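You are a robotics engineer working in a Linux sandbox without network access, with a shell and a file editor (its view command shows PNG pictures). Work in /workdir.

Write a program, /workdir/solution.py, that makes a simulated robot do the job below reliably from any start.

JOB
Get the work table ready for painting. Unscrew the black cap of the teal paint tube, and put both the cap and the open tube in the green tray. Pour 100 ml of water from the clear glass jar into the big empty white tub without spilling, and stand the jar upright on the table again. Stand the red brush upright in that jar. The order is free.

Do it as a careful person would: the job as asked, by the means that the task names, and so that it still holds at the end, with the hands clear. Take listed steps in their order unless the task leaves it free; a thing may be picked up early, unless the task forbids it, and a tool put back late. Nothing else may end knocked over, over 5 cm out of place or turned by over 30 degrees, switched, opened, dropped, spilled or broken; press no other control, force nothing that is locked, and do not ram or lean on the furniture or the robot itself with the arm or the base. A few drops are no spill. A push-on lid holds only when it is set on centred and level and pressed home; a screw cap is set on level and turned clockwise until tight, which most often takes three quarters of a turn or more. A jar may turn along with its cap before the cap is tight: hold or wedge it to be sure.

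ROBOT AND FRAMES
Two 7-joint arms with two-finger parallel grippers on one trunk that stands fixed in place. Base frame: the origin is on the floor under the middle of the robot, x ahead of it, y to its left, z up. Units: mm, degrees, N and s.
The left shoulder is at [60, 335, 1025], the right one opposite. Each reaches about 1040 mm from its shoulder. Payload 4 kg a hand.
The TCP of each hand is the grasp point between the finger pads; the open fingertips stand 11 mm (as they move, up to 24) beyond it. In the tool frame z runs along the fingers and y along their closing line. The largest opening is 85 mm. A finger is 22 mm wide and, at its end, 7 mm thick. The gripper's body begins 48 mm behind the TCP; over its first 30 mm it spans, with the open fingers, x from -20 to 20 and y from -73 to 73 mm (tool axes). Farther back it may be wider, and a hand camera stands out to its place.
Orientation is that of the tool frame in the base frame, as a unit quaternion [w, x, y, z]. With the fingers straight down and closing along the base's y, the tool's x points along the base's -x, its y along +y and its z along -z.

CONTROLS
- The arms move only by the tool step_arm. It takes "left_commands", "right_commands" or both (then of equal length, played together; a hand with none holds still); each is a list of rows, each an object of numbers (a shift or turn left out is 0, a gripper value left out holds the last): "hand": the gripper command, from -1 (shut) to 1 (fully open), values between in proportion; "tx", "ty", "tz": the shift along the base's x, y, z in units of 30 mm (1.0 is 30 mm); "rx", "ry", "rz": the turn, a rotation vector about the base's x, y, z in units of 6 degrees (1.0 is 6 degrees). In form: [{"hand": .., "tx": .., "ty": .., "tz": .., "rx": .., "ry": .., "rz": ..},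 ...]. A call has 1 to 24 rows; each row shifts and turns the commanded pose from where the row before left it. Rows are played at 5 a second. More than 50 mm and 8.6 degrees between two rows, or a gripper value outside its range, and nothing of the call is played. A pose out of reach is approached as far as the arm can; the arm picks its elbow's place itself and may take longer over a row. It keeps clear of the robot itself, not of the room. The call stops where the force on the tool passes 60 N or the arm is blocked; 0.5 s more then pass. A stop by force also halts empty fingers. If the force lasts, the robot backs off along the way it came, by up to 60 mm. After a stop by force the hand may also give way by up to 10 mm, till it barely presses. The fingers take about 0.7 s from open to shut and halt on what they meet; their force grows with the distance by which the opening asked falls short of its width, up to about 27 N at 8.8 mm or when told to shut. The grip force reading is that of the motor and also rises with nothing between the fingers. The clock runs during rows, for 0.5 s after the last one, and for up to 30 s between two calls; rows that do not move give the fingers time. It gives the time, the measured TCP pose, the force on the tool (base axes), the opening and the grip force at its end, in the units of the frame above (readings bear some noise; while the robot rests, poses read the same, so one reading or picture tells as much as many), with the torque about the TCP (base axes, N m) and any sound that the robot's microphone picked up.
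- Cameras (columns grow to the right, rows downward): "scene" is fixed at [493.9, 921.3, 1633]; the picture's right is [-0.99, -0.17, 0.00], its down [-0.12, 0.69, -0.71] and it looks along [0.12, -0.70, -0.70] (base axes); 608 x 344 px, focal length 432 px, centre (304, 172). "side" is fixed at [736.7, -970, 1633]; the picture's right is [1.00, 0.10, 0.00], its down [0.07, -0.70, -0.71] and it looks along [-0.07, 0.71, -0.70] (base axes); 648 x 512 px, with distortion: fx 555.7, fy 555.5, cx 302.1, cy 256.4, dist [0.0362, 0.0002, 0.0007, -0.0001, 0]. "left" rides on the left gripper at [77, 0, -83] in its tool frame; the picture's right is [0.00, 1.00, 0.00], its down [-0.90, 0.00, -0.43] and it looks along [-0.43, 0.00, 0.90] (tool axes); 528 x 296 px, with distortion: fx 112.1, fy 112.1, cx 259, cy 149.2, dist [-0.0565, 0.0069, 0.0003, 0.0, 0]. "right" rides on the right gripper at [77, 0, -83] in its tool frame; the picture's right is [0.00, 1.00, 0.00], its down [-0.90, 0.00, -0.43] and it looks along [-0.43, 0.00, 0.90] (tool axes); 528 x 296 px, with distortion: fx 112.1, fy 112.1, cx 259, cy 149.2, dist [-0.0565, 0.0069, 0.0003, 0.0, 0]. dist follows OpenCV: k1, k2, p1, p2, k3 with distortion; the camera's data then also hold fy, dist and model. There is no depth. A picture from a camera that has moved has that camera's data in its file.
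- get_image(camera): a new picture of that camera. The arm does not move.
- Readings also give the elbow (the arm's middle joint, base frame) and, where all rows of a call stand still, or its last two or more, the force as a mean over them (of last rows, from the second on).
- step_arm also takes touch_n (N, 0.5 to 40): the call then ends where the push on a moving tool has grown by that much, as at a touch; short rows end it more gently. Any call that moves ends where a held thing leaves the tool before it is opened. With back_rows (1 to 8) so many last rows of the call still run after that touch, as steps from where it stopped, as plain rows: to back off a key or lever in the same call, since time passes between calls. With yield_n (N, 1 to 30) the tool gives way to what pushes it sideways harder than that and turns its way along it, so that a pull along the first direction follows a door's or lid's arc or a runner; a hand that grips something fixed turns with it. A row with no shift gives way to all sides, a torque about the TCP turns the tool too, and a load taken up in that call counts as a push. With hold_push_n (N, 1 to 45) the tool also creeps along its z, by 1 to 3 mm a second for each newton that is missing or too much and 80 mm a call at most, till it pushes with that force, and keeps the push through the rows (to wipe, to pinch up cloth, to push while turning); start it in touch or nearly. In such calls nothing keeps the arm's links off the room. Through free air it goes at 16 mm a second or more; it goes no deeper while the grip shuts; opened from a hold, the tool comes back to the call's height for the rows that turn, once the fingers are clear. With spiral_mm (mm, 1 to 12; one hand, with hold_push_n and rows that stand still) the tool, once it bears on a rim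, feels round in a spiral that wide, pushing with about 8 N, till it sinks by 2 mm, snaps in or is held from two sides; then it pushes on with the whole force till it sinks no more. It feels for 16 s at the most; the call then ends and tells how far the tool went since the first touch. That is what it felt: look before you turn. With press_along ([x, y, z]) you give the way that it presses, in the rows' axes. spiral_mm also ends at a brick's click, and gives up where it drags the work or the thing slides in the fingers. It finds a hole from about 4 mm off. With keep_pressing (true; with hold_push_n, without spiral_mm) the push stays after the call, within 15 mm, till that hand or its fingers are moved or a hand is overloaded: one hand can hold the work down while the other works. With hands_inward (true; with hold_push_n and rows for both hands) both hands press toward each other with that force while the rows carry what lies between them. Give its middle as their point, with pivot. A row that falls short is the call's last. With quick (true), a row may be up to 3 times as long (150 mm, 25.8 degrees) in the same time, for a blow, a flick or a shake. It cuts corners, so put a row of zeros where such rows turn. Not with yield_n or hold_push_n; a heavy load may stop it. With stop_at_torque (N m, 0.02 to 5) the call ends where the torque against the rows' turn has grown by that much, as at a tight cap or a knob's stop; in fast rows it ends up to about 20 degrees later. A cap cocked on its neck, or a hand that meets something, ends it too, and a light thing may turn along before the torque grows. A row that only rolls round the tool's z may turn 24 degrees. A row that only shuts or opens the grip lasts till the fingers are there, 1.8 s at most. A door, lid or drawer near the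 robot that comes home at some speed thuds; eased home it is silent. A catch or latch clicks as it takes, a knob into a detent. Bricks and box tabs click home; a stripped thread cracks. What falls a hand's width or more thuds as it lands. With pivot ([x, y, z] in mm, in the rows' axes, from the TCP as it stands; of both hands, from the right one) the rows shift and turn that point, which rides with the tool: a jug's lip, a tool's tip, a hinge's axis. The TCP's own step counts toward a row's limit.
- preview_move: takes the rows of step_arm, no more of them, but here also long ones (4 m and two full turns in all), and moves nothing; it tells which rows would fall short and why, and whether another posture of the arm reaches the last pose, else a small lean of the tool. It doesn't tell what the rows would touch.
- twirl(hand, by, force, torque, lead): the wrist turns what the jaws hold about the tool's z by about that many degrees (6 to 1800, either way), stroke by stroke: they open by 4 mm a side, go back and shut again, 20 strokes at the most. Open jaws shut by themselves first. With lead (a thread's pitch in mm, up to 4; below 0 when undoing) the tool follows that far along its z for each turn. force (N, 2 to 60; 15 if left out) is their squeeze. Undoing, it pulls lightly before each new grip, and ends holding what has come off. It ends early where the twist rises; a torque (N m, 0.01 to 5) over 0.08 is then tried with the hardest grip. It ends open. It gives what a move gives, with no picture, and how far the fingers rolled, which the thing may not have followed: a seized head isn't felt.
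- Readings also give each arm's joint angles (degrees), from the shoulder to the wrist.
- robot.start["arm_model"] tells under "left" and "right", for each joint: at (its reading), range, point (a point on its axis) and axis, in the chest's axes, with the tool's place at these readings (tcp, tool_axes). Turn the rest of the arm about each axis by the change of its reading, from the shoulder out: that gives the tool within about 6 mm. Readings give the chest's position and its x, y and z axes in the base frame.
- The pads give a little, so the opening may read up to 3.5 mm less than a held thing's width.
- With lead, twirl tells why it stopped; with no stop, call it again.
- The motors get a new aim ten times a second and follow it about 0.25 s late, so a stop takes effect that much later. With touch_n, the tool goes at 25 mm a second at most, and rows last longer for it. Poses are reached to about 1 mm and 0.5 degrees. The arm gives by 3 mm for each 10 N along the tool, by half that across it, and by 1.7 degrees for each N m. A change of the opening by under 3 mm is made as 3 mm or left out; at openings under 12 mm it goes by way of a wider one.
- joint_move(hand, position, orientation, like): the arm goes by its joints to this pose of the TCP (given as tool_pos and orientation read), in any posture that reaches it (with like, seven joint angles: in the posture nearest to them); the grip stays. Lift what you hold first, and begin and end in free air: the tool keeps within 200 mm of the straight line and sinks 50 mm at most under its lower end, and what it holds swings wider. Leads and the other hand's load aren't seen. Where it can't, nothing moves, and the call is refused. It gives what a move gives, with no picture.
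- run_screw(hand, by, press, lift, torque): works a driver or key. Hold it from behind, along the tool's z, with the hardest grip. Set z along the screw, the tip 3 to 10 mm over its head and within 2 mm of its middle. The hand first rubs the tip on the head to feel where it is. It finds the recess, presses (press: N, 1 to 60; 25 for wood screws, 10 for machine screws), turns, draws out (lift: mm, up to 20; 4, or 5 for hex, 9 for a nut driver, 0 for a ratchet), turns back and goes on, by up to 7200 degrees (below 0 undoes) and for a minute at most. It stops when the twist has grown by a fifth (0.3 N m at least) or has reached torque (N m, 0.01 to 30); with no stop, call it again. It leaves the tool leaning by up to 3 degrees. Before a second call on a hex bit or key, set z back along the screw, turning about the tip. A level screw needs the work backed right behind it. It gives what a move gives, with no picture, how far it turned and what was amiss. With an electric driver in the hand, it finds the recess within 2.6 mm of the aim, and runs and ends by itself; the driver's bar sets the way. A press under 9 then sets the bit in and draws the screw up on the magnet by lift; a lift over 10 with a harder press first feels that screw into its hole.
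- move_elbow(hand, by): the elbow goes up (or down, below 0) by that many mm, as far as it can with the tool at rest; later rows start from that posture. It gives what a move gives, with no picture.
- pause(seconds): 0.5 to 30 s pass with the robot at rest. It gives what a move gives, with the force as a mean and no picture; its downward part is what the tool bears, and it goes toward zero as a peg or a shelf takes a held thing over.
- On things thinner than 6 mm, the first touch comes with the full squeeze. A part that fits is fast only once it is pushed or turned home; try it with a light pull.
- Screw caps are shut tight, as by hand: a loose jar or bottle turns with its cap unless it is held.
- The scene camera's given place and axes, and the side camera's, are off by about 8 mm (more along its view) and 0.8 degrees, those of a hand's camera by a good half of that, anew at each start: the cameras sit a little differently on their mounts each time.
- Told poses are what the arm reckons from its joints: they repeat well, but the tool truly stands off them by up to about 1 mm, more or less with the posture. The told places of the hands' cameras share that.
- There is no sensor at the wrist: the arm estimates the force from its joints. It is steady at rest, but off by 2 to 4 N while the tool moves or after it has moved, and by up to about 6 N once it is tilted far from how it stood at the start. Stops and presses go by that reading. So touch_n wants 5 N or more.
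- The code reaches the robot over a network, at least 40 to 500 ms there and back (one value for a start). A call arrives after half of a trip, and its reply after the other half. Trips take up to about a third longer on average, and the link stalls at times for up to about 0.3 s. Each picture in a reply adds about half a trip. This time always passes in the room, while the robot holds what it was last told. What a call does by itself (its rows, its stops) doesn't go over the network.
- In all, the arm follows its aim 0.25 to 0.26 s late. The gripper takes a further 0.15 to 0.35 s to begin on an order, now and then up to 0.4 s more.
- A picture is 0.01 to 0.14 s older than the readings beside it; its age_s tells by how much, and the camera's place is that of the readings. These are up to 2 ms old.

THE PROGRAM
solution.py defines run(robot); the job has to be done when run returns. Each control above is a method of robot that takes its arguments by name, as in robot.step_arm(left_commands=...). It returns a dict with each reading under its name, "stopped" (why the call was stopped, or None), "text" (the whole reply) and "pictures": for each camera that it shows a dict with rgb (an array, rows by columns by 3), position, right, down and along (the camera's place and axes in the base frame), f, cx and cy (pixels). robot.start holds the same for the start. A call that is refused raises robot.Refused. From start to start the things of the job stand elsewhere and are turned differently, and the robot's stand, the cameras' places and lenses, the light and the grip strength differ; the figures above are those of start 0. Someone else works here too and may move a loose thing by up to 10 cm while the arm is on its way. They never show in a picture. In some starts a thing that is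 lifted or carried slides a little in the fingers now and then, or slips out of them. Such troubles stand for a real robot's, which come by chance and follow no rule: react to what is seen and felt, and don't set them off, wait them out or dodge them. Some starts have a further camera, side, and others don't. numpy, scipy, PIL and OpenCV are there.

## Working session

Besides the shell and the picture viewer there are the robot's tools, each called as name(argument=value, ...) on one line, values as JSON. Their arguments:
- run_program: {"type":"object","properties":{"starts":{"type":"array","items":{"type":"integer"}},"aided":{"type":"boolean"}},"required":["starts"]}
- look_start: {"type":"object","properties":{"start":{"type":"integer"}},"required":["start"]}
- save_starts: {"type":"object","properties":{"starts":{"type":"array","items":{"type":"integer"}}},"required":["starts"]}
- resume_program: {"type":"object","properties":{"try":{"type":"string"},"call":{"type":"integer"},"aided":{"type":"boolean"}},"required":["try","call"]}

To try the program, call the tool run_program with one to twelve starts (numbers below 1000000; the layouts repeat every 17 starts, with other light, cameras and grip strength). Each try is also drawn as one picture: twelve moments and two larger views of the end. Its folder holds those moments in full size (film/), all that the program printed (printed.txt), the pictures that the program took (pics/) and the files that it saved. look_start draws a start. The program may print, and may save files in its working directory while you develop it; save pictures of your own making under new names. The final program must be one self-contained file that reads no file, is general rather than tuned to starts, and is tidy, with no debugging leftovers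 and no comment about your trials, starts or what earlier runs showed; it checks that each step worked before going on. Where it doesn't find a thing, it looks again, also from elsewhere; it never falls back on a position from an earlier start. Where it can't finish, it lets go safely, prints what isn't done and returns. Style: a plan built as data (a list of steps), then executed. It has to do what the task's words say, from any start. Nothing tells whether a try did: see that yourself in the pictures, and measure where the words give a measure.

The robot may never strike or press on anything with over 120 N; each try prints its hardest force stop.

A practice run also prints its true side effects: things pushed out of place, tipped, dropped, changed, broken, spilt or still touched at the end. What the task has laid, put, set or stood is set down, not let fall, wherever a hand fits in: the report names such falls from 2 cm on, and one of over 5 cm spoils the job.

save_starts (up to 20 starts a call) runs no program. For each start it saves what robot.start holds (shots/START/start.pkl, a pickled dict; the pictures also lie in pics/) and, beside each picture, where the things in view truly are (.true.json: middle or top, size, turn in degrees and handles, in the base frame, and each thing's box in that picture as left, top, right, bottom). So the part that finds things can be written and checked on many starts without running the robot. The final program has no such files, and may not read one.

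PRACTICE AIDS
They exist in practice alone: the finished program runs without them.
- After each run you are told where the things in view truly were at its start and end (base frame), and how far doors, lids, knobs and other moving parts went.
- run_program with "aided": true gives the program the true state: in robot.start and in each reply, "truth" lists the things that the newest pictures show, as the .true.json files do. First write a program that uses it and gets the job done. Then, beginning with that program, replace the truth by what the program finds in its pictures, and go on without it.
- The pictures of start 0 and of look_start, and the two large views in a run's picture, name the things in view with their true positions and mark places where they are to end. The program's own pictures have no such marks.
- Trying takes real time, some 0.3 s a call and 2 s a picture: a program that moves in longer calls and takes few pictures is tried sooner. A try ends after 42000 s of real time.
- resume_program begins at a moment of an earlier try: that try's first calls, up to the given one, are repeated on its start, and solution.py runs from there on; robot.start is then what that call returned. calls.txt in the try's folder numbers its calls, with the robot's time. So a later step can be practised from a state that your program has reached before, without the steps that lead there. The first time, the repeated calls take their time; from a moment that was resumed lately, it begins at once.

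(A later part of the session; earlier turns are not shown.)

```bash
cd /workdir && sed -n 1,320p src/g_job.py
```

```text
# ---------------------------------------------------------------- the job

# Places to look from, as (TCP, heading, tilt) of the left hand; the right hand's are their mirror images.
FIRST_LOOKS = [((580, 190, 1010), -140, 0), ((520, 230, 1000), -85, 50), ((500, 180, 1000), -40, 20), ((540, 170, 1000), 15, 25)]
FURTHER_LOOKS = [((560, 340, 1060), 5, 15), ((620, 190, 1030), -55, 20), ((470, 190, 1010), -10, 15)]
OUT_OF_THE_WAY = ((480, 520, 1050), -20, 25)
BESIDE_TUB = Pose(np.array([380.0, 620.0, 1120.0]), attitude(-60, 40))

# Joint angles near which an arm has room for what follows.
FIRST_POSTURE = [18.0, 33.0, 6.0, 68.0, -4.0, 79.0, 128.0]
ELBOW_UP = [20.0, 25.0, 0.0, 100.0, 0.0, 50.0, 0.0]
BESIDE_TUB_POSTURE = [-50.0, 30.0, 20.0, 70.0, -40.0, 110.0, 130.0]
JAR_POSTURE = [10.0, 40.0, 0.0, 125.0, 60.0, -70.0, 0.0]

# For each thing: the opening to come with, the opening to ask for, and the readings that mean it is held.
Grip = namedtuple("Grip", "wide shut least most")
GRIPS = {"tube": Grip(66, 25, 30, 47), "cap": Grip(62, 15, 20, 44), "jar": Grip(85, 0, 72, 83), "brush": Grip(40, 0, 2, 16)}

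# What a hand holds: its name, how it sits in the tool's axes, and the pose in which it was taken.
Load = namedtuple("Load", "name held taken")


def vantage(hand, place, heading, tilt):
    side = 1 if hand == "left" else -1
    return Pose(np.multiply(place, [1.0, side, 1.0]), attitude(side * heading, tilt))


class Job:
    """What is known of the table and what the hands hold, and the steps that change it."""

    def __init__(self, robot):
        self.arms = Arms(robot)
        self.things, self.loads, self.pots = {}, {}, []
        self.capped, self.stowed = True, set()
        self.full, self.poured = None, 0.0

    # ------------------------------------------------------------ looking

    def find(self, name, views, known=None):
        if name == "jar":
            return find_jar(views, known, self.water())
        hints = {"capped": self.capped} if name == "tube" else {}
        thing = FINDERS[name](views, known, **hints)
        if thing and name in ("tube", "cap") and self.floor(thing.place) > TABLE:
            return FINDERS[name](views, thing, TRAY_FLOOR, **hints)
        return thing

    def floor(self, place):
        return TRAY_FLOOR if "tray" in self.things and inside(self.things["tray"], place) > 0 else TABLE

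    def thing(self, name):
        if name not in self.things:
            raise Setback(f"the {name} has not been found")
        return self.things[name]

    def look(self, *cameras):
        return [self.arms.look(camera) for camera in cameras]

    def refind(self, name, views):
        """Finds a thing near where it was; tells how far it is from there."""
        before = self.thing(name)
        now = self.find(name, views, before)
        if now is None:
            raise Setback(f"the {name} is not to be seen where it was")
        self.things[name] = now
        return float(apart(now.place, before.place))

    def look_round(self, hands, places):
        views = []
        for place in places:
            self.arms.move(**{hand: [vantage(hand, *place)] for hand in hands})
            views += self.look(*hands)
        return views

    def take_stock(self, views):
        """Finds all that is not in a hand; tells what is missing."""
        names = [name for name in FINDERS if not self.holder(name) and not (name == "cap" and self.capped)]
        for name in names:
            known = self.things.pop(name, None)
            thing = known and self.find(name, views, known) or self.find(name, views)
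            if thing:
                self.things[name] = thing
        return [name for name in names if name not in self.things]

    def survey(self):
        for hand in HANDS:
            self.arms.swing(hand, vantage(hand, *FIRST_LOOKS[0]).raised(50), FIRST_POSTURE)
        views = self.look_round(HANDS, FIRST_LOOKS)
        self.arms.cameras, agreeing = calibrate(views)
        if self.take_stock(views) or agreeing < 400:
            views += self.look_round(HANDS, FURTHER_LOOKS)
            self.arms.cameras, agreeing = calibrate(views)
            self.take_stock(views)
        self.pots = find_pots(views)

    def obstacles(self, *ignored):
        """What stands on the table, as upright cylinders (x, y, radius, top)."""
        seen = {name: thing for name, thing in self.things.items() if name not in ignored and not self.holder(name)}
        parts = [(*pot, POT_RADIUS, POT_TOP) for pot in self.pots]
        for name, (place, axis, *_) in seen.items():
            if name == "tray":
                parts += [(*p[:2], 9, TRAY_RIM) for p in tray_rim(place, heading_of(axis), 4)]
            elif name == "tube":
                parts += [(*(place + s * axis)[:2], 25, place[2] + 24) for s in range(-60, 76, 15)]
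            elif name == "brush":
                parts += [(*(place - 150 * axis)[:2], 62, TABLE + 105), (*(place - 50 * axis)[:2], 20, place[2])]
            else:
                radius, top = {"tub": (TUB_RADIUS, TUB_TOP), "jar": (JAR_RADIUS, TABLE + JAR_HEIGHT),
                               "cap": (22, place[2] + CAP_RADIUS)}[name]
                parts.append((*place[:2], radius, top))
        return np.reshape(parts, (-1, 4))

    # ------------------------------------------------------------ holding

    def holder(self, name):
        return next((hand for hand, load in self.loads.items() if load.name == name), None)

    def holds(self, hand):
        grip = GRIPS[self.loads[hand].name]
        return grip.least < self.arms.opening(hand) < grip.most

    def carried(self, hand):
        """Where the thing in a hand is; raises if it is gone."""
        if not self.holds(hand):
            raise Setback(f"the {self.loads[hand].name} is not in the {hand} hand")
        return self.arms.pose(hand).carrying(self.loads[hand].held)

    def note(self, hand, name, thing):
        """Remembers how a thing sits in a hand."""
        pose = self.arms.pose(hand)
        self.loads[hand] = Load(name, pose.own(thing), self.loads[hand].taken if hand in self.loads else pose)
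        self.stowed.discard(name)

    def pinch(self, hand, name, point, headings, liked_tilt):
        """The pose in which to take a lying thing at a point from above, the fingers closing across a heading."""
        parts, grip = self.obstacles(name), GRIPS[name]

        def options():
            for heading, tilt, lean in product(headings, (25, 10, 0, -10, -25), (0, -12, 12, -24, 24)):
                pose = Pose(point, turn(level(heading), lean) @ attitude(heading, tilt))
                lowest = min(hand_points(pose, opening)[:, 2].min() for opening in (grip.wide, grip.least))
                pose = pose.backed(max(self.floor(point) + 0.5 - lowest, 0) / -pose.axes[2, 2])
                if reaches(hand, pose) and reaches(hand, pose.backed(120)):
                    room = min(clearance(hand_points(pose, grip.wide), parts), 12)
                    yield room - 0.1 * abs(tilt - liked_tilt) - 0.3 * abs(lean) - 0.03 * abs(wrap(heading - 15)), pose
        return choose(options(), f"take the {name}")

    def close_in(self, hand, name, grasp_for, stages, watchers=()):
        """Nears a thing by stages (back, up), finding it anew at each; returns the pose to grasp it in."""
        path = [self.arms.pose(hand).above(960)]
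        for _ in range(4):
            for back, up in stages:
                stage = grasp_for(self.thing(name)).backed(back).raised(up)
                self.arms.move(**{hand: path + [stage]}, openings={hand: GRIPS[name].wide})
                path = []
                if self.refind(name, self.look(hand, *watchers)) > 12:
                    print(f"The {name} has moved.")
                    path = [stage.raised(60)]
                    break
            else:
                return grasp_for(self.things[name])
        raise Setback(f"the {name} does not stay in one place")

    def grasp(self, hand, name, pose):
        if self.arms.feel(hand, pose, 10) > 5:
            raise Setback(f"the {hand} hand met something on its way to the {name}")
        self.arms.grip(hand, GRIPS[name].shut)
        self.note(hand, name, self.things[name])
        self.carried(hand)

    def set_down(self, hand, pose):
        """Lowers a load till it stands; an early touch counts only when it is felt again."""
        self.carried(hand)
        if self.arms.pose(hand).place[2] > pose.place[2] + 2 * GAP:
            self.arms.feel(hand, pose.raised(GAP), 7)
        for _ in range(4):
            before = self.arms.pose(hand).place[2]
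            self.arms.feel(hand, pose.raised(-GAP), 7, 2.5)
            if self.arms.pose(hand).place[2] < pose.place[2] + 6 or self.arms.pose(hand).place[2] > before - 2:
                break
        self.things[self.loads[hand].name] = self.carried(hand)

    def open_fingers(self, hand):
        self.arms.grip(hand, min(self.arms.opening(hand) + 22, 85))
        self.loads.pop(hand, None)

    def lift_clear(self, hand):
        pose, name = self.arms.pose(hand), self.loads[hand].name if hand in self.loads else None
        if name is None:
            self.open_fingers(hand)
        if name == "jar":
            upright = pose_for(self.loads[hand].held, 0, UP, pose.axes).axes
            path = [pose.raised(20), Pose(pose.above(1000).raised(20).place, upright)]
        elif name in (None, "cap"):
            path = [pose.backed(60), pose.backed(60).above(1000)]
        else:
            path = [pose.above(1100 if name == "brush" else 1000)]
        self.arms.play(eased({hand: [pose, *path]}, 25.0, 5.0, 3))

    def take_note_of_losses(self):
        self.arms.call("pause", seconds=1.0)
        for hand in [hand for hand in self.loads if not self.holds(hand)]:
            lost = self.loads.pop(hand)
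            print(f"The {lost.name} is out of the {hand} hand.")
            self.things[lost.name] = self.arms.pose(hand).carrying(lost.held)

    def regroup(self):
        """After a setback: lifts the hands clear and looks over the table again, from other places."""
        self.take_note_of_losses()
        for hand in HANDS:
            self.lift_clear(hand)
        lookers = [hand for hand in HANDS if hand not in self.loads or self.loads[hand].name in ("tube", "cap")]
        for hand in sorted(HANDS, key=lambda hand: -abs(self.arms.pose(hand).place[1] - SHOULDERS[hand][1])):
            pose, first = self.arms.pose(hand), vantage(hand, *FURTHER_LOOKS[0])
            if hand in lookers:
                if hand in self.loads and abs(self.arms.posture(hand)[6]) > 110:
                    self.arms.roll(hand, 0)
                self.arms.swing(hand, first, ELBOW_UP)
            else:
                self.arms.move(**{hand: [Pose(at(first.place, pose.place[2]), pose.axes)]}, speed=25, ease=3)
        self.take_stock(self.look_round(lookers, FURTHER_LOOKS))

    def put_back(self, hand):
        """Sets a load down where it was taken; the cap goes to a free part of the table."""
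        load, way = self.loads[hand], UP
        if load.name == "cap":
            spots = Plan((520, -200), (660, 160), 20).points(TABLE).reshape(-1, 3)
            berth = choose(self.cap_berths(hand, spots), "set the cap on the table")
        elif load.name == "jar":
            berth = self.jar_berth()
        else:
            berth = load.taken
            way = berth.carrying(load.held).axis if load.name == "brush" else UP
        over = berth.shifted(150 * way)
        start = self.arms.pose(hand).above(over.place[2])
        self.arms.move(**{hand: [start, over.above(start.place[2]), over, berth.shifted(SLIDE * way)]}, speed=25, ease=3)
        self.set_down(hand, berth)
        self.open_fingers(hand)
        self.arms.move(**{hand: [berth.backed(60), berth.backed(100).raised(50)]}, speed=35)

    def let_go_safely(self):
        """Sets down what the hands still hold, and lifts them clear."""
        for hand in HANDS:
            try:
                self.take_note_of_losses()
                self.lift_clear(hand)
                if hand in self.loads:
                    self.put_back(hand)
                self.arms.swing(hand, vantage(hand, *OUT_OF_THE_WAY), ELBOW_UP)
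            except Setback as setback:
                print(f"While clearing the {hand} hand: {setback}.")

    # ------------------------------------------------------------ tube and cap

    def tube_grasp(self, tube):
        return self.pinch("right", "tube", tube.place + TUBE_HOLD * tube.axis, [heading_of(tube.axis)], 25)

    def take_tube(self):
        if not self.holder("tube"):
            pose = self.close_in("right", "tube", self.tube_grasp, [(120, 0), (50, 0)])
            self.grasp("right", "tube", pose)
            self.arms.move(right=[hovering(pose)], speed=35)

    def see_held_tube(self):
        tube = find_held_tube(self.look(*HANDS), self.carried("right"), self.arms.pose("right").axes[:, 1], self.capped)
        if tube is None:
            raise Setback("the tube is not to be seen in the hand")
        self.note("right", "tube", tube)
        return tube

    def unscrew_cap(self):
        """The right hand holds the tube out to the left hand, which twirls the cap off."""
        def at_cap(tube):
            axes = turn(tube.axis, 90) @ attitude(heading_of(-tube.axis), angle(tube.axis, UP))
            return Pose(tube.place + (CAP_SEAT + CAP_LENGTH) * tube.axis, axes)

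        if not self.capped:
            return
        self.take_tube()
        held = self.loads["right"].held
        show = pose_for(held, np.array([560.0, -110.0, 910.0]), level(90, 25), attitude(90, 45))
        self.arms.move(right=[self.arms.pose("right").above(920), show], left=[at_cap(show.carrying(held)).backed(110).raised(30)],
                       openings={"left": 56})
        self.arms.move(left=[at_cap(self.see_held_tube()).backed(40)])
        if self.arms.feel("left", at_cap(self.see_held_tube()), 10) > 5:
            raise Setback("the left hand met something on its way to the cap")
        wrist = self.arms.posture("left")[6]
        for _ in range(3):
            reply = self.arms.call("twirl", hand="left", by=-720, lead=-3, force=25, torque=1.0)
            self.carried("right")
            if "come off" in reply["text"]:
                break
        else:
            raise Setback("the cap did not come off")
        self.capped, pose = False, self.arms.pose("left")
        self.note("left", "cap", Thing(pose.backed(-CAP_LENGTH / 2).place, pose.axes[:, 2]))
        self.arms.move(left=[pose.backed(80)], speed=25)
        self.carried("left")
        self.arms.roll("left", wrist)
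        self.carried("left")
        self.see_held_tube()

    def tray_spots(self):
        tray = self.thing("tray")
        return tray_rim(at(tray.place, TRAY_FLOOR), heading_of(tray.axis), 52)

    def tube_berth(self):
        """The right hand's pose that lays the tube well inside the tray and leaves room for the cap."""
        tray, held, spots = self.thing("tray"), self.loads["right"].held, self.tray_spots()
        cap = self.things["cap"].place if self.in_tray("cap") else spots[apart(spots, SHOULDERS["left"]).argmin()]

        def options():
            for spot in Plan(tray.place[:2] - 90, tray.place[:2] + 91, 15).points(TRAY_FLOOR + 14).reshape(-1, 3):
                for heading in range(-90, 151, 15):
                    body = line(spot - TUBE_TAIL * level(heading), spot + TUBE_TAIL * level(heading), 5)
                    margin = inside(tray, body).min()
                    if margin > 38:
                        pose = pose_for(held, spot, level(heading, 5), attitude(heading, 25))
```

```bash
cd /workdir && sed -n 320,610p src/g_job.py
```

```text
                        pose = pose_for(held, spot, level(heading, 5), attitude(heading, 25))
                        if reaches("right", pose) and reaches("right", hovering(pose)):
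                            yield 2 * min(margin, 65) + min(apart(body, cap).min(), 120) - 0.1 * abs(heading - 30), pose
        return choose(options(), "lay the tube in the tray")

    def cap_berths(self, hand, spots):
        """The poses, with their merits, in which a hand can set the cap down at one of some spots."""
        held, parts, others = self.loads[hand].held, self.obstacles(), self.obstacles("tray")
        for spot in spots:
            for tilt in (0, 15, 30, 40, 50, 55):
                axes = attitude(heading_of(spot - SHOULDERS[hand]), tilt)
                upright = min(abs((axes @ held.axis)[2]), 1)
                height = CAP_LENGTH / 2 * upright + CAP_RADIUS * np.sqrt(1 - upright ** 2)
                pose = Pose(spot + height * UP - axes @ held.place, axes)
                room = min(clearance(hand_points(pose, 60), parts), clearance(spot[None], parts) - 25)
                if reaches(hand, pose) and reaches(hand, hovering(pose)) and room > 0:
                    yield min(room, 12) + min(clearance(spot[None], others), 60) / 2 - height - 0.1 * tilt, pose

    def put_in_tray(self, hand, berth_for, cameras):
        """Carries a load over the tray, which is found anew there, and sets it down."""
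        name = self.loads[hand].name
        for _ in range(4):
            berth = berth_for()
            self.arms.move(**{hand: [self.arms.pose(hand).above(900), hovering(berth)]})
            self.carried(hand)
            if self.refind("tray", self.look(*cameras)) < 15:
                break
            print("The tray has moved.")
        else:
            raise Setback("the tray does not stay in one place")
        self.arms.move(**{hand: [berth.raised(60), berth.raised(GAP)]}, speed=30)
        self.set_down(hand, berth)
        self.open_fingers(hand)
        self.stowed.add(name)
        self.arms.move(**{hand: [berth.raised(20).backed(20), hovering(berth).backed(20)]}, speed=35)
        self.refind(name, self.look(*cameras))
        if not self.in_tray(name):
            raise Setback(f"the {name} is not inside the tray")

    def in_tray(self, name):
        """Whether a thing has been set down in the tray and was last seen there."""
        if name not in self.stowed or name not in self.things:
            return False
        thing = self.things[name]
        ends = thing.place + np.outer([-1, 1], thing.axis) * (TUBE_TAIL if name == "tube" else 0)
        return inside(self.thing("tray"), ends).min() > 12

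    def stow_tube(self):
        if not self.in_tray("tube"):
            self.take_tube()
            self.put_in_tray("right", self.tube_berth, ["right"])

    def cap_grasp(self, cap):
        headings = range(-75, 106, 15) if cap.axis[2] > 0.5 else heading_of(cap.axis) + np.array([0, 180])
        return self.pinch("right", "cap", cap.place, headings, 0)

    def stow_cap(self):
        """The left hand puts the cap in the tray, or where that is too far, on the table for the right hand."""
        if self.in_tray("cap"):
            return
        if self.holder("cap") == "left":
            self.make_way("right")
            if not any(self.cap_berths("left", self.tray_spots())):
                self.put_back("left")
                self.refind("cap", self.look(*HANDS))
        if not self.holder("cap"):
            self.make_way("left")
            pose = self.close_in("right", "cap", self.cap_grasp, [(120, 0), (50, 0)])
            self.grasp("right", "cap", pose)
            self.arms.move(right=[hovering(pose)], speed=35)
        hand = self.holder("cap")
        self.put_in_tray(hand, lambda: choose(self.cap_berths(hand, self.tray_spots()), "put the cap in the tray"), HANDS)

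    def make_way(self, hand):
        self.arms.move(**{hand: [self.arms.pose(hand).backed(50).above(1000), vantage(hand, *OUT_OF_THE_WAY)]})

    # ------------------------------------------------------------ jar and water

    def water(self):
        """The height of the water over the jar's foot."""
        return self.full - self.poured / ML_PER_MM if self.full else 62.0

    def jar_grasp(self, jar):
        liked, parts = np.interp(jar.place[0], [400, 640], [85, 52]), self.obstacles("jar")

        def options():
            for heading in liked + np.arange(-40, 41, 5):
                pose = Pose(jar.place + JAR_HOLD * UP - 5 * level(heading), attitude(heading, JAR_TILT))
                folded = np.linalg.norm(pose.backed(410).place - SHOULDERS["right"]) < 270
                if reaches("right", pose) and not folded:
                    room = min(clearance(hand_points(pose.backed(back), 85), parts) for back in (0, 60))
                    yield min(room, 10) - 0.1 * abs(heading - liked), pose
        return choose(options(), "take the jar")

    def take_jar(self):
        if self.holder("jar"):
            return
        self.arms.move(right=[self.arms.pose("right").above(1000)])
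        self.arms.swing("right", self.jar_grasp(self.thing("jar")).backed(110).raised(170), JAR_POSTURE)
        pose = self.close_in("right", "jar", self.jar_grasp, [(90, 50), (62, 0)])
        self.grasp("right", "jar", pose)
        self.gauge()

    def gauge(self):
        """Reads the water's height in the jar, which stands on the table between the fingers."""
        jar = find_jar(self.look("right"), self.carried("right"), self.water(), 20)
        if jar is None:
            raise Setback("the water is not to be seen in the jar")
        self.note("right", "jar", jar)
        self.things["jar"] = jar
        self.full = self.full or jar.water
        self.poured = (self.full - jar.water) * ML_PER_MM

    def pour(self):
        if self.poured > WANTED - SHORTFALL:
            return
        if apart(self.arms.pose("left").place, BESIDE_TUB.place) > 20:
            self.make_way("left")
            self.arms.swing("left", BESIDE_TUB, BESIDE_TUB_POSTURE)
        for _ in range(5):
            self.take_jar()
            ready = pouring_pose(self.loads["right"].held, self.thing("tub"), 0).raised(SLIDE)
            self.arms.move(right=[self.arms.pose("right").above(ready.place[2]), ready], speed=25, spin=4, ease=4)
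            views = self.look(*HANDS)
            self.see_held_jar(views)
            if np.linalg.norm(self.loads["right"].held.place) > JAR_HOLD + 12:
                print("The jar has slid down in the fingers.")
                self.put_back("right")
            elif self.refind("tub", views[:1]) > 12:
                print("The tub has moved.")
            else:
                return self.tip(pouring_tilts(self.water(), WANTED - self.poured))
        raise Setback("the jar and the tub do not stay in place")

    def see_held_jar(self, views):
        jar = find_held_jar(views, self.carried("right"), self.water())
        if jar is None:
            raise Setback("the jar is not to be seen in the hand")
        self.note("right", "jar", jar)

    def tip(self, track):
        held, tub = self.loads["right"].held, self.things["tub"]
        self.arms.move(right=[pouring_pose(held, tub, tilt) for tilt in (track[0] / 2, track[0])], spin=6, ease=3)
        self.carried("right")
        self.poured += outflow(self.water(), track)
        stopped = self.arms.play({"right": [self.arms.pose("right")] + [pouring_pose(held, tub, tilt) for tilt in track[1:]]})
        if stopped:
            raise Setback(f"the pour was stopped ({stopped})")

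    def jar_berth(self):
        """Where the jar stood, or a little farther from the table's edge where there is room."""
        load, parts = self.loads["right"], self.obstacles()
        stood = load.taken.carrying(load.held).place

        def options():
            for shift in (0, 12, 24, 36):
                spot = at(stood, TABLE) + [shift, 0, 0]
                pose = pose_for(load.held, spot, UP, load.taken.axes)
                room = min(clearance(spot[None], parts) - JAR_RADIUS - 20, clearance(hand_points(pose, 85), parts))
                yield min(room, 10) + 0.1 * shift, pose
        return choose(options(), "set the jar down")

    def stand_jar(self):
        """Stands the jar on the table and reads how much it has given."""
        if not self.holder("jar"):
            return
        berth, over = self.jar_berth(), pouring_pose(self.loads["right"].held, self.thing("tub"), 0).raised(SLIDE - 16)
        self.arms.move(right=[over, berth.above(over.place[2]), berth.raised(SLIDE)], speed=45, spin=6, ease=4)
        self.set_down("right", berth)
        self.gauge()
        print(f"The jar has given {self.poured:.0f} ml.")
        if self.poured > WANTED - SHORTFALL:
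            self.open_fingers("right")

    def top_up(self):
        for _ in range(2):
            self.pour()
            self.stand_jar()
        if abs(self.poured - WANTED) > 2 * SHORTFALL or self.holder("jar"):
            raise Setback(f"about {self.poured:.0f} ml have been poured")

    # ------------------------------------------------------------ brush

    def brush_grasp(self, brush):
        if brush.axis[2] < 0.7:
            return self.pinch("left", "brush", brush.place - BRUSH_HOLD * brush.axis, [heading_of(brush.axis)], -10)

        def options():
            for tilt in range(10, 81, 10):
                axes = attitude(heading_of(brush.place - SHOULDERS["left"]) - 8, tilt)
                side = unit(axes[:, 1] - (axes[:, 1] @ brush.axis) * brush.axis)
                pose = Pose(brush.place - BRUSH_HOLD * brush.axis, aligning(axes[:, 1], side) @ axes)
                if reaches("left", pose.shifted(135 * brush.axis)):
                    yield -abs(angle(pose.axes[:, 2], -brush.axis) - 55), pose
        return choose(options(), "take the brush")

    def watching(self):
        """The right hand's pose from which its camera sees both the jar and the brush."""
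        y = min(self.thing("jar").place[1], 120) - 215
        return Pose(np.array([590.0, y, 960.0]), attitude(75, JAR_TILT))

    def brush_pose(self, foot, heading, lean=0.0):
        """The left hand's pose with the brush's foot at a place."""
        axis = level(heading, 90 - lean)
        return pose_for(self.loads["left"].held, foot + BRUSH_LENGTH * axis, axis, attitude(heading, 48))

    def take_brush(self):
        if not self.holder("brush"):
            pose = self.close_in("left", "brush", self.brush_grasp, [(40, 0)], ["right"])
            self.grasp("left", "brush", pose)
            axis = self.things["brush"].axis
            self.arms.move(left=[pose.shifted(135 * axis) if axis[2] > 0.7 else pose.above(980)], speed=40)
        x, y, _ = self.thing("jar").place
        self.arms.move(left=[self.brush_pose(np.array([max(x, 580), min(y, 120), TUB_TOP + 30]), -25)])
        views = self.look("right")
        brush = find_held_brush(views, self.carried("left"), self.arms.pose("left"))
        if brush is None:
            raise Setback("the brush is not to be seen in the hand")
        self.note("left", "brush", brush)
        self.refind("jar", views)

    def lower_brush(self):
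        """Sets the brush on the jar's floor near the wall, and leans it against the rim there."""
        heading, middle = -70, self.thing("jar").place + JAR_FLOOR * UP
        foot = middle + 17 * level(heading)
        berth = self.brush_pose(foot, heading)
        way = [self.brush_pose(middle + lift * UP, heading) for lift in (180, 90)]
        self.arms.move(left=[*way, berth.raised(40)], speed=40)
        self.set_down("left", berth)
        leaning = self.brush_pose(foot + (self.arms.pose("left").place - berth.place)[2] * UP, heading, 9)
        self.arms.move(left=[leaning], spin=3)
        self.open_fingers("left")
        self.arms.move(left=[leaning.backed(50), leaning.backed(120).raised(20)], speed=35)

    def stand_brush(self):
        right = self.arms.pose("right").backed(60)
        paths = {"right": [right, right.above(900), self.watching()]}
        if not self.holder("brush"):
            paths["left"] = [self.brush_grasp(self.thing("brush")).backed(150).above(1060)]
        self.arms.move(**paths)
        for _ in range(3):
            self.take_brush()
            self.lower_brush()
            brush = brush_in_jar(self.look(*HANDS), self.things["jar"])
            if brush is None:
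                raise Setback("the brush does not stand in the jar")
            self.things["brush"] = brush
            print(f"The brush leans in the jar by {angle(brush.axis, UP):.0f} degrees.")
            if angle(brush.axis, UP) < 24:
                break


# ---------------------------------------------------------------- the plan

Step = namedtuple("Step", "title action needs", defaults=(None,))
PLAN = [
    Step("look over the table", Job.survey),
    Step("unscrew the cap", Job.unscrew_cap),
    Step("put the open tube in the tray", Job.stow_tube, needs=Job.unscrew_cap),
    Step("put the cap in the tray", Job.stow_cap, needs=Job.unscrew_cap),
    Step("pour the water", Job.pour),
    Step("stand the jar on the table", Job.stand_jar, needs=Job.pour),
    Step("make sure of the 100 ml", Job.top_up, needs=Job.stand_jar),
    Step("stand the brush in the jar", Job.stand_brush),
]
ATTEMPTS = 4


def carry_out(job, step):
    """Tries a step, after each setback from a new look at the table; tells whether it was done."""
    for attempt in range(ATTEMPTS):
        try:
            if attempt:
                job.regroup()
            step.action(job)
            return True
        except Setback as setback:
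            print(f"Setback in '{step.title}': {setback}.")
    job.let_go_safely()
    return False


def run(robot):
    job, undone = Job(robot), []
    for step in PLAN:
        if any(step.needs is other.action for other in undone) or not carry_out(job, step):
            undone.append(step)
    print("Not done: " + "; ".join(step.title for step in undone) + "." if undone else "The job is done.")
```

```bash
cd /workdir && cat tail.py dry.py data.py e16.py sub.py dev.py build.sh
```

```text
# ================= development wrapper =================
import pickle as _pk, time as _time, sys as _sys
np.set_printoptions(precision=1, suppress=True, linewidth=200)
_NAMES = {'letter tray':'tray','mixing tub':'tub','paint tube':'tube','rinsing jar':'jar','flat brush':'brush','tube cap':'cap'}
_SEEN = {}
def _NEW(t):
    k = (tuple(t['centre']), t.get('tilt')); new = _SEEN.get(t['name']) != k; _SEEN[t['name']] = k; return new
_LOG = open('log.txt', 'w', buffering=1)
_T = {}
def _log(*a): print(*a, file=_LOG)
_print = print
def print(*a, **k):
    _print(*a, **k)
    if not k: _print('>>>', *a, file=_LOG)
def _who():
    f = _sys._getframe(2); out = []
    while f:
        if f.f_code.co_name not in ('call','play','_call','_call2','_look','<listcomp>','run','_run','<module>') and 'self' in f.f_locals and isinstance(f.f_locals['self'], (Job, Arms)): out.append(f.f_code.co_name)
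        f = f.f_back
    return '<'.join(out[:3])
_call0 = Arms.call
def _call(self, control, **a):
    self.n = getattr(self, 'n', 0) + 1
    try: r = _call0(self, control, **a)
    except Setback as e:
        _log(self.n, 'REFUSED', control, e); raise
    rd = self.readings
    if control == 'get_image':
        for t in r.get('truth') or []:
            if not (t['name'] == 'paint tube' and t['centre'][0] > 930 and t['centre'][1] > -150): _T[_NAMES.get(t['name'], t['name'])] = t
        _pk.dump(dict(pic=r['pictures'][a['camera']], read={k: v for k, v in rd.items() if k not in ('pictures','arm_model','truth')}, truth=r.get('truth'), who=_who(),
                      things={k: tuple(v) for k, v in _JOB.things.items()}, loads={h: (l.name, tuple(l.held)) for h, l in _JOB.loads.items()}), open('p%03d.pkl' % self.n, 'wb'))
        _log(self.n, 'img', a['camera'], _who(), ' '.join('%s%s/%s' % (_NAMES.get(t['name'], t['name']), np.array(t['centre']).astype(int), t.get('tilt')) for t in r.get('truth') or [] if 'centre' in t and (t['name'] in _NAMES) and _NEW(t)))
    else:
        hs = [h for h in HANDS if h + '_commands' in a or a.get('hand') == h]
        _log(self.n, 't%.1f' % rd['t'], control if control != 'step_arm' else 'rows%d' % len(a[hs[0] + '_commands']), _who(),
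             ' '.join('%s%s w%.1f g%.0f F%s q%s' % (h[0], np.round(rd[h+'_tool_pos']).astype(int), rd[h+'_gripper_width'], rd[h+'_grasp_force'], np.round(rd[h+'_ft_force']).astype(int), np.round(rd[h+'_joint angles']).astype(int)) for h in hs),
             'STOP ' + r['stopped'] if r.get('stopped') else '', [l[:150] for l in r['text'].split('\n') if 'joints allow' not in l and (':' not in l or l.split(':')[0].split('_')[0] not in ('t','left','right','chest position','chest axes','stopped','truth'))] or '')
    return r
Arms.call = _call
def _wrap(name):
    f = globals()[name]
    def g(*a, **k):
        t0 = _time.process_time(); r = f(*a, **k)
        _log('    ', name, None if r is None else '%s h%.1f r%.1f q%.2f %s' % (r.place, heading_of(r.axis), 90 - angle(r.axis, UP), r.quality, '' if r.water is None else 'w%.1f' % r.water), '%.2fs' % (_time.process_time() - t0))
        return r
    globals()[name] = g
    if name[5:] in FINDERS: FINDERS[name[5:]] = g
for _n in 'find_tray find_tub find_tube find_cap find_jar find_brush find_held_tube find_held_brush find_held_jar brush_in_jar'.split(): _wrap(_n)
_init0 = Job.__init__
def _init(self, robot):
    global _JOB
    _JOB = self; _init0(self, robot)
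Job.__init__ = _init
_run0 = run
def run(robot):
    try: _run0(robot)
    finally:
        _pk.dump({h: c.error for h, c in _JOB.arms.cameras.items()}, open('mounts.pk', 'wb')); _log('END t', _JOB.arms.readings['t'])
def _tip(self, track):
    _log('DRY pour', np.round(track)); self.dry = True
Job.tip = _tip
_gauge0 = Job.gauge
def _gauge(self):
    _gauge0(self)
    if getattr(self, 'dry', False):
        _log('DRY gauge', self.poured); self.poured += 100; self.full += 100 / ML_PER_MM
Job.gauge = _gauge
from dev import *
NAMES = {'letter tray':'tray','mixing tub':'tub','paint tube':'tube','rinsing jar':'jar','flat brush':'brush','tube cap':'cap'}
class Group: pass
def all_runs(pats=('008','009','010','011','012','013','014','015','016','017','018','019','02')):
    return [r for p in pats for r in sorted(glob.glob(f'/workdir/runs/{p}*')) if os.path.exists(r+'/mounts.pk')]
def groups(run, want=None):
    """consecutive pictures; look_round pictures of one survey are merged"""
    m=pickle.load(open(run+'/mounts.pk','rb')); out=[]; T={}; last=-9
    for f in sorted(glob.glob(run+'/p[0-9]*.pkl')):
        n=int(os.path.basename(f)[1:-4]); d=pickle.load(open(f,'rb'))
        for t in d.get('truth') or []:
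            if not (t['name']=='paint tube' and t['centre'][0]>930 and t['centre'][1]>-150): T[NAMES.get(t['name'],t['name'])]=t
        who=d['who'].replace('_call2<','').replace('look<','').split('<')[0]
        if '010_' in run: who='look_round' if n<15 else {16:'close_in',18:'close_in',23:'see_held_tube',24:'see_held_tube',26:'see_held_tube',27:'see_held_tube'}.get(n,'other')
        if not(out and out[-1].who==who and (n==last+1 or who=='look_round' and n<=last+3)):
            g=Group(); g.who=who; g.ns=[]; g.ds=[]; g.run=run; g.mounts=m; g.tag=os.path.basename(run).replace('_start','/')+':%d'%n; g.first=not out
            g.things={k:Thing(*v) for k,v in d.get('things',{}).items()}; g.loads={h:(l[0],Thing(*l[1])) for h,l in d.get('loads',{}).items()}; out.append(g)
        g=out[-1]; g.ns.append(n); g.ds.append(d); g.T=dict(T); last=n
    first=out[0]; first.cams={h:Camera(m[h]) for h in HANDS}; vs=views(first)[:8]
    cams={h:Camera(m[h],colour_cast([v for v in vs if v.hand==h])) for h in HANDS}
    for g in out: g.cams=cams
    out=[g for g in out if want is None or g.who in want]
    for g in out:
        g.read=g.ds[-1]['read']
        g.pose={h:Pose(np.array(g.read[h+'_tool_pos'],float),Rotation.from_quat(np.roll(g.read[h+'_orientation'],-1)).as_matrix()) for h in HANDS}
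    return out
def views(g):
    vs=[]
    for d in g.ds:
        rd=d['read']; pos=np.array(d['pic']['position'])
        h=min(HANDS,key=lambda h:np.linalg.norm(pos-rd[h+'_tool_pos']))
        vs.append(View(h,d['pic'],g.cams[h],rd[h+'_gripper_width']))
    return vs
def c(g,n): return np.array(g.T[n]['centre'],float)
from data import *
from multiprocessing import Pool
def one(r):
    out=[]; held=None
    for g in groups(r,['see_held_tube']):
        if 'right' not in g.loads: continue
        pose=g.pose['right']; capped='left' not in g.loads; vs=views(g)
        if held is None or not capped and False: held=g.loads['right'][1]
        e=pose.carrying(held); th=find_held_tube(vs,e,pose.axes[:,1],capped); t=c(g,'tube')
        if capped: ax=unit(c(g,'cap')-t); tip=c(g,'cap')
        else: ax=level(heading_of(e.axis),90-g.T['tube']['tilt']); tip=t+75*ax
        o='%s exp %4.1f/%4.1f '%('C' if capped else 'O',np.linalg.norm(e.place+75*e.axis-tip),angle(e.axis,ax))
        if th is None: o+='NONE'.ljust(30)
        else: o+=('-> %s %4.1f q%.2f'%(np.round((th.place+75*th.axis-tip)@np.array([ax,pose.axes[:,1],np.cross(ax,pose.axes[:,1])]).T).astype(int),angle(th.axis,ax),th.quality)).ljust(30); held=pose.own(th)
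        out.append(o)
    return os.path.basename(r)[2:].replace('_start','/')+' '+'|'.join(out)
with Pool(2) as p:
    for o in p.imap(one,all_runs(('009','010','011'))): print(o)
def sub(f,a,b,n=1):
    s=open(f).read(); assert s.count(a)>=1,(f,a[:60])
    assert n is None or s.count(a)==n,(f,a[:60],s.count(a)); open(f,'w').write(s.replace(a,b))
def redo(f,start,end,new):
    """replace from the line starting with start up to (not including) end"""
    s=open(f).read(); assert s.count(start)==1,(start,s.count(start)); i=s.index(start); j=s.index(end,i+len(start)) if end else len(s)
    open(f,'w').write(s[:i]+new+s[j:])
A,B,C,D,E,F,G=['/workdir/src/'+n for n in ('a_geom.py','b_view.py','c_fit.py','d_find.py','e_arms.py','f_pour.py','g_job.py')]
import glob, pickle, time, json, os, sys
exec(''.join(open(f).read() for f in sorted(glob.glob('/workdir/src/*.py'))))
np.set_printoptions(precision=2, suppress=True, linewidth=170)
from mont import mont
def load(run,name,mounts=None):
    d=pickle.load(open(f'{run}/{name}.pkl','rb'))
    rd=d['read']; pos=np.array(d['pic']['position'])
    h=min(('left','right'),key=lambda h:np.linalg.norm(pos-rd[h+'_tool_pos']))
    v=View(h,d['pic'],Camera() if mounts is None else Camera(mounts[h]),rd[h+'_gripper_width']); v.read=rd; v.truth={t['name']:t for t in d.get('truth') or []}
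    q=rd[h+'_orientation']; v.tool=(np.array(rd[h+'_tool_pos']),Rotation.from_quat([q[1],q[2],q[3],q[0]]).as_matrix())
    return v
SURV=['sr0','sr1','sr2','sr3','sl0','sl1','sl2','sl3']
def bgr(v,g=1.0): return (255*(np.clip(v.rgb[...,::-1],0,255)/255)**g).astype(np.uint8)
def zoom(v,c,r,k,curves=(),g=1.0):
    x,y=int(c[0]),int(c[1]); rx,ry=(r,r) if np.isscalar(r) else r
    im=cv2.copyMakeBorder(bgr(v,g),300,300,300,300,cv2.BORDER_CONSTANT)[y-ry+300:y+ry+300,x-rx+300:x+rx+300]
    im=cv2.resize(im,None,fx=k,fy=k,interpolation=cv2.INTER_CUBIC)
    cols=[(0,0,255),(0,255,0),(255,128,0),(0,255,255),(255,0,255)]
    for n,px in enumerate(curves):
        for p in np.reshape(px,(-1,2)):
            q=(p-[x-rx,y-ry]+0.5)*k-0.5
            if np.isfinite(q).all() and abs(q).max()<5000: cv2.circle(im,(int(round(q[0])),int(round(q[1]))),1,cols[n%5],-1)
    return im
def survey_views(run):
    m=pickle.load(open(run+'/mounts.pk','rb'))
    return [load(run,'p%03d'%n,m) for n in (2,3,5,6,8,9,11,12)]
def truths(views):
    T={}
    for v in views: T.update(v.truth)
    return T
#!/bin/bash
# usage: build.sh [extra files...]
cd /workdir && cat src/*.py "$@" > solution.py && python3 -m py_compile solution.py && wc -l solution.py
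```

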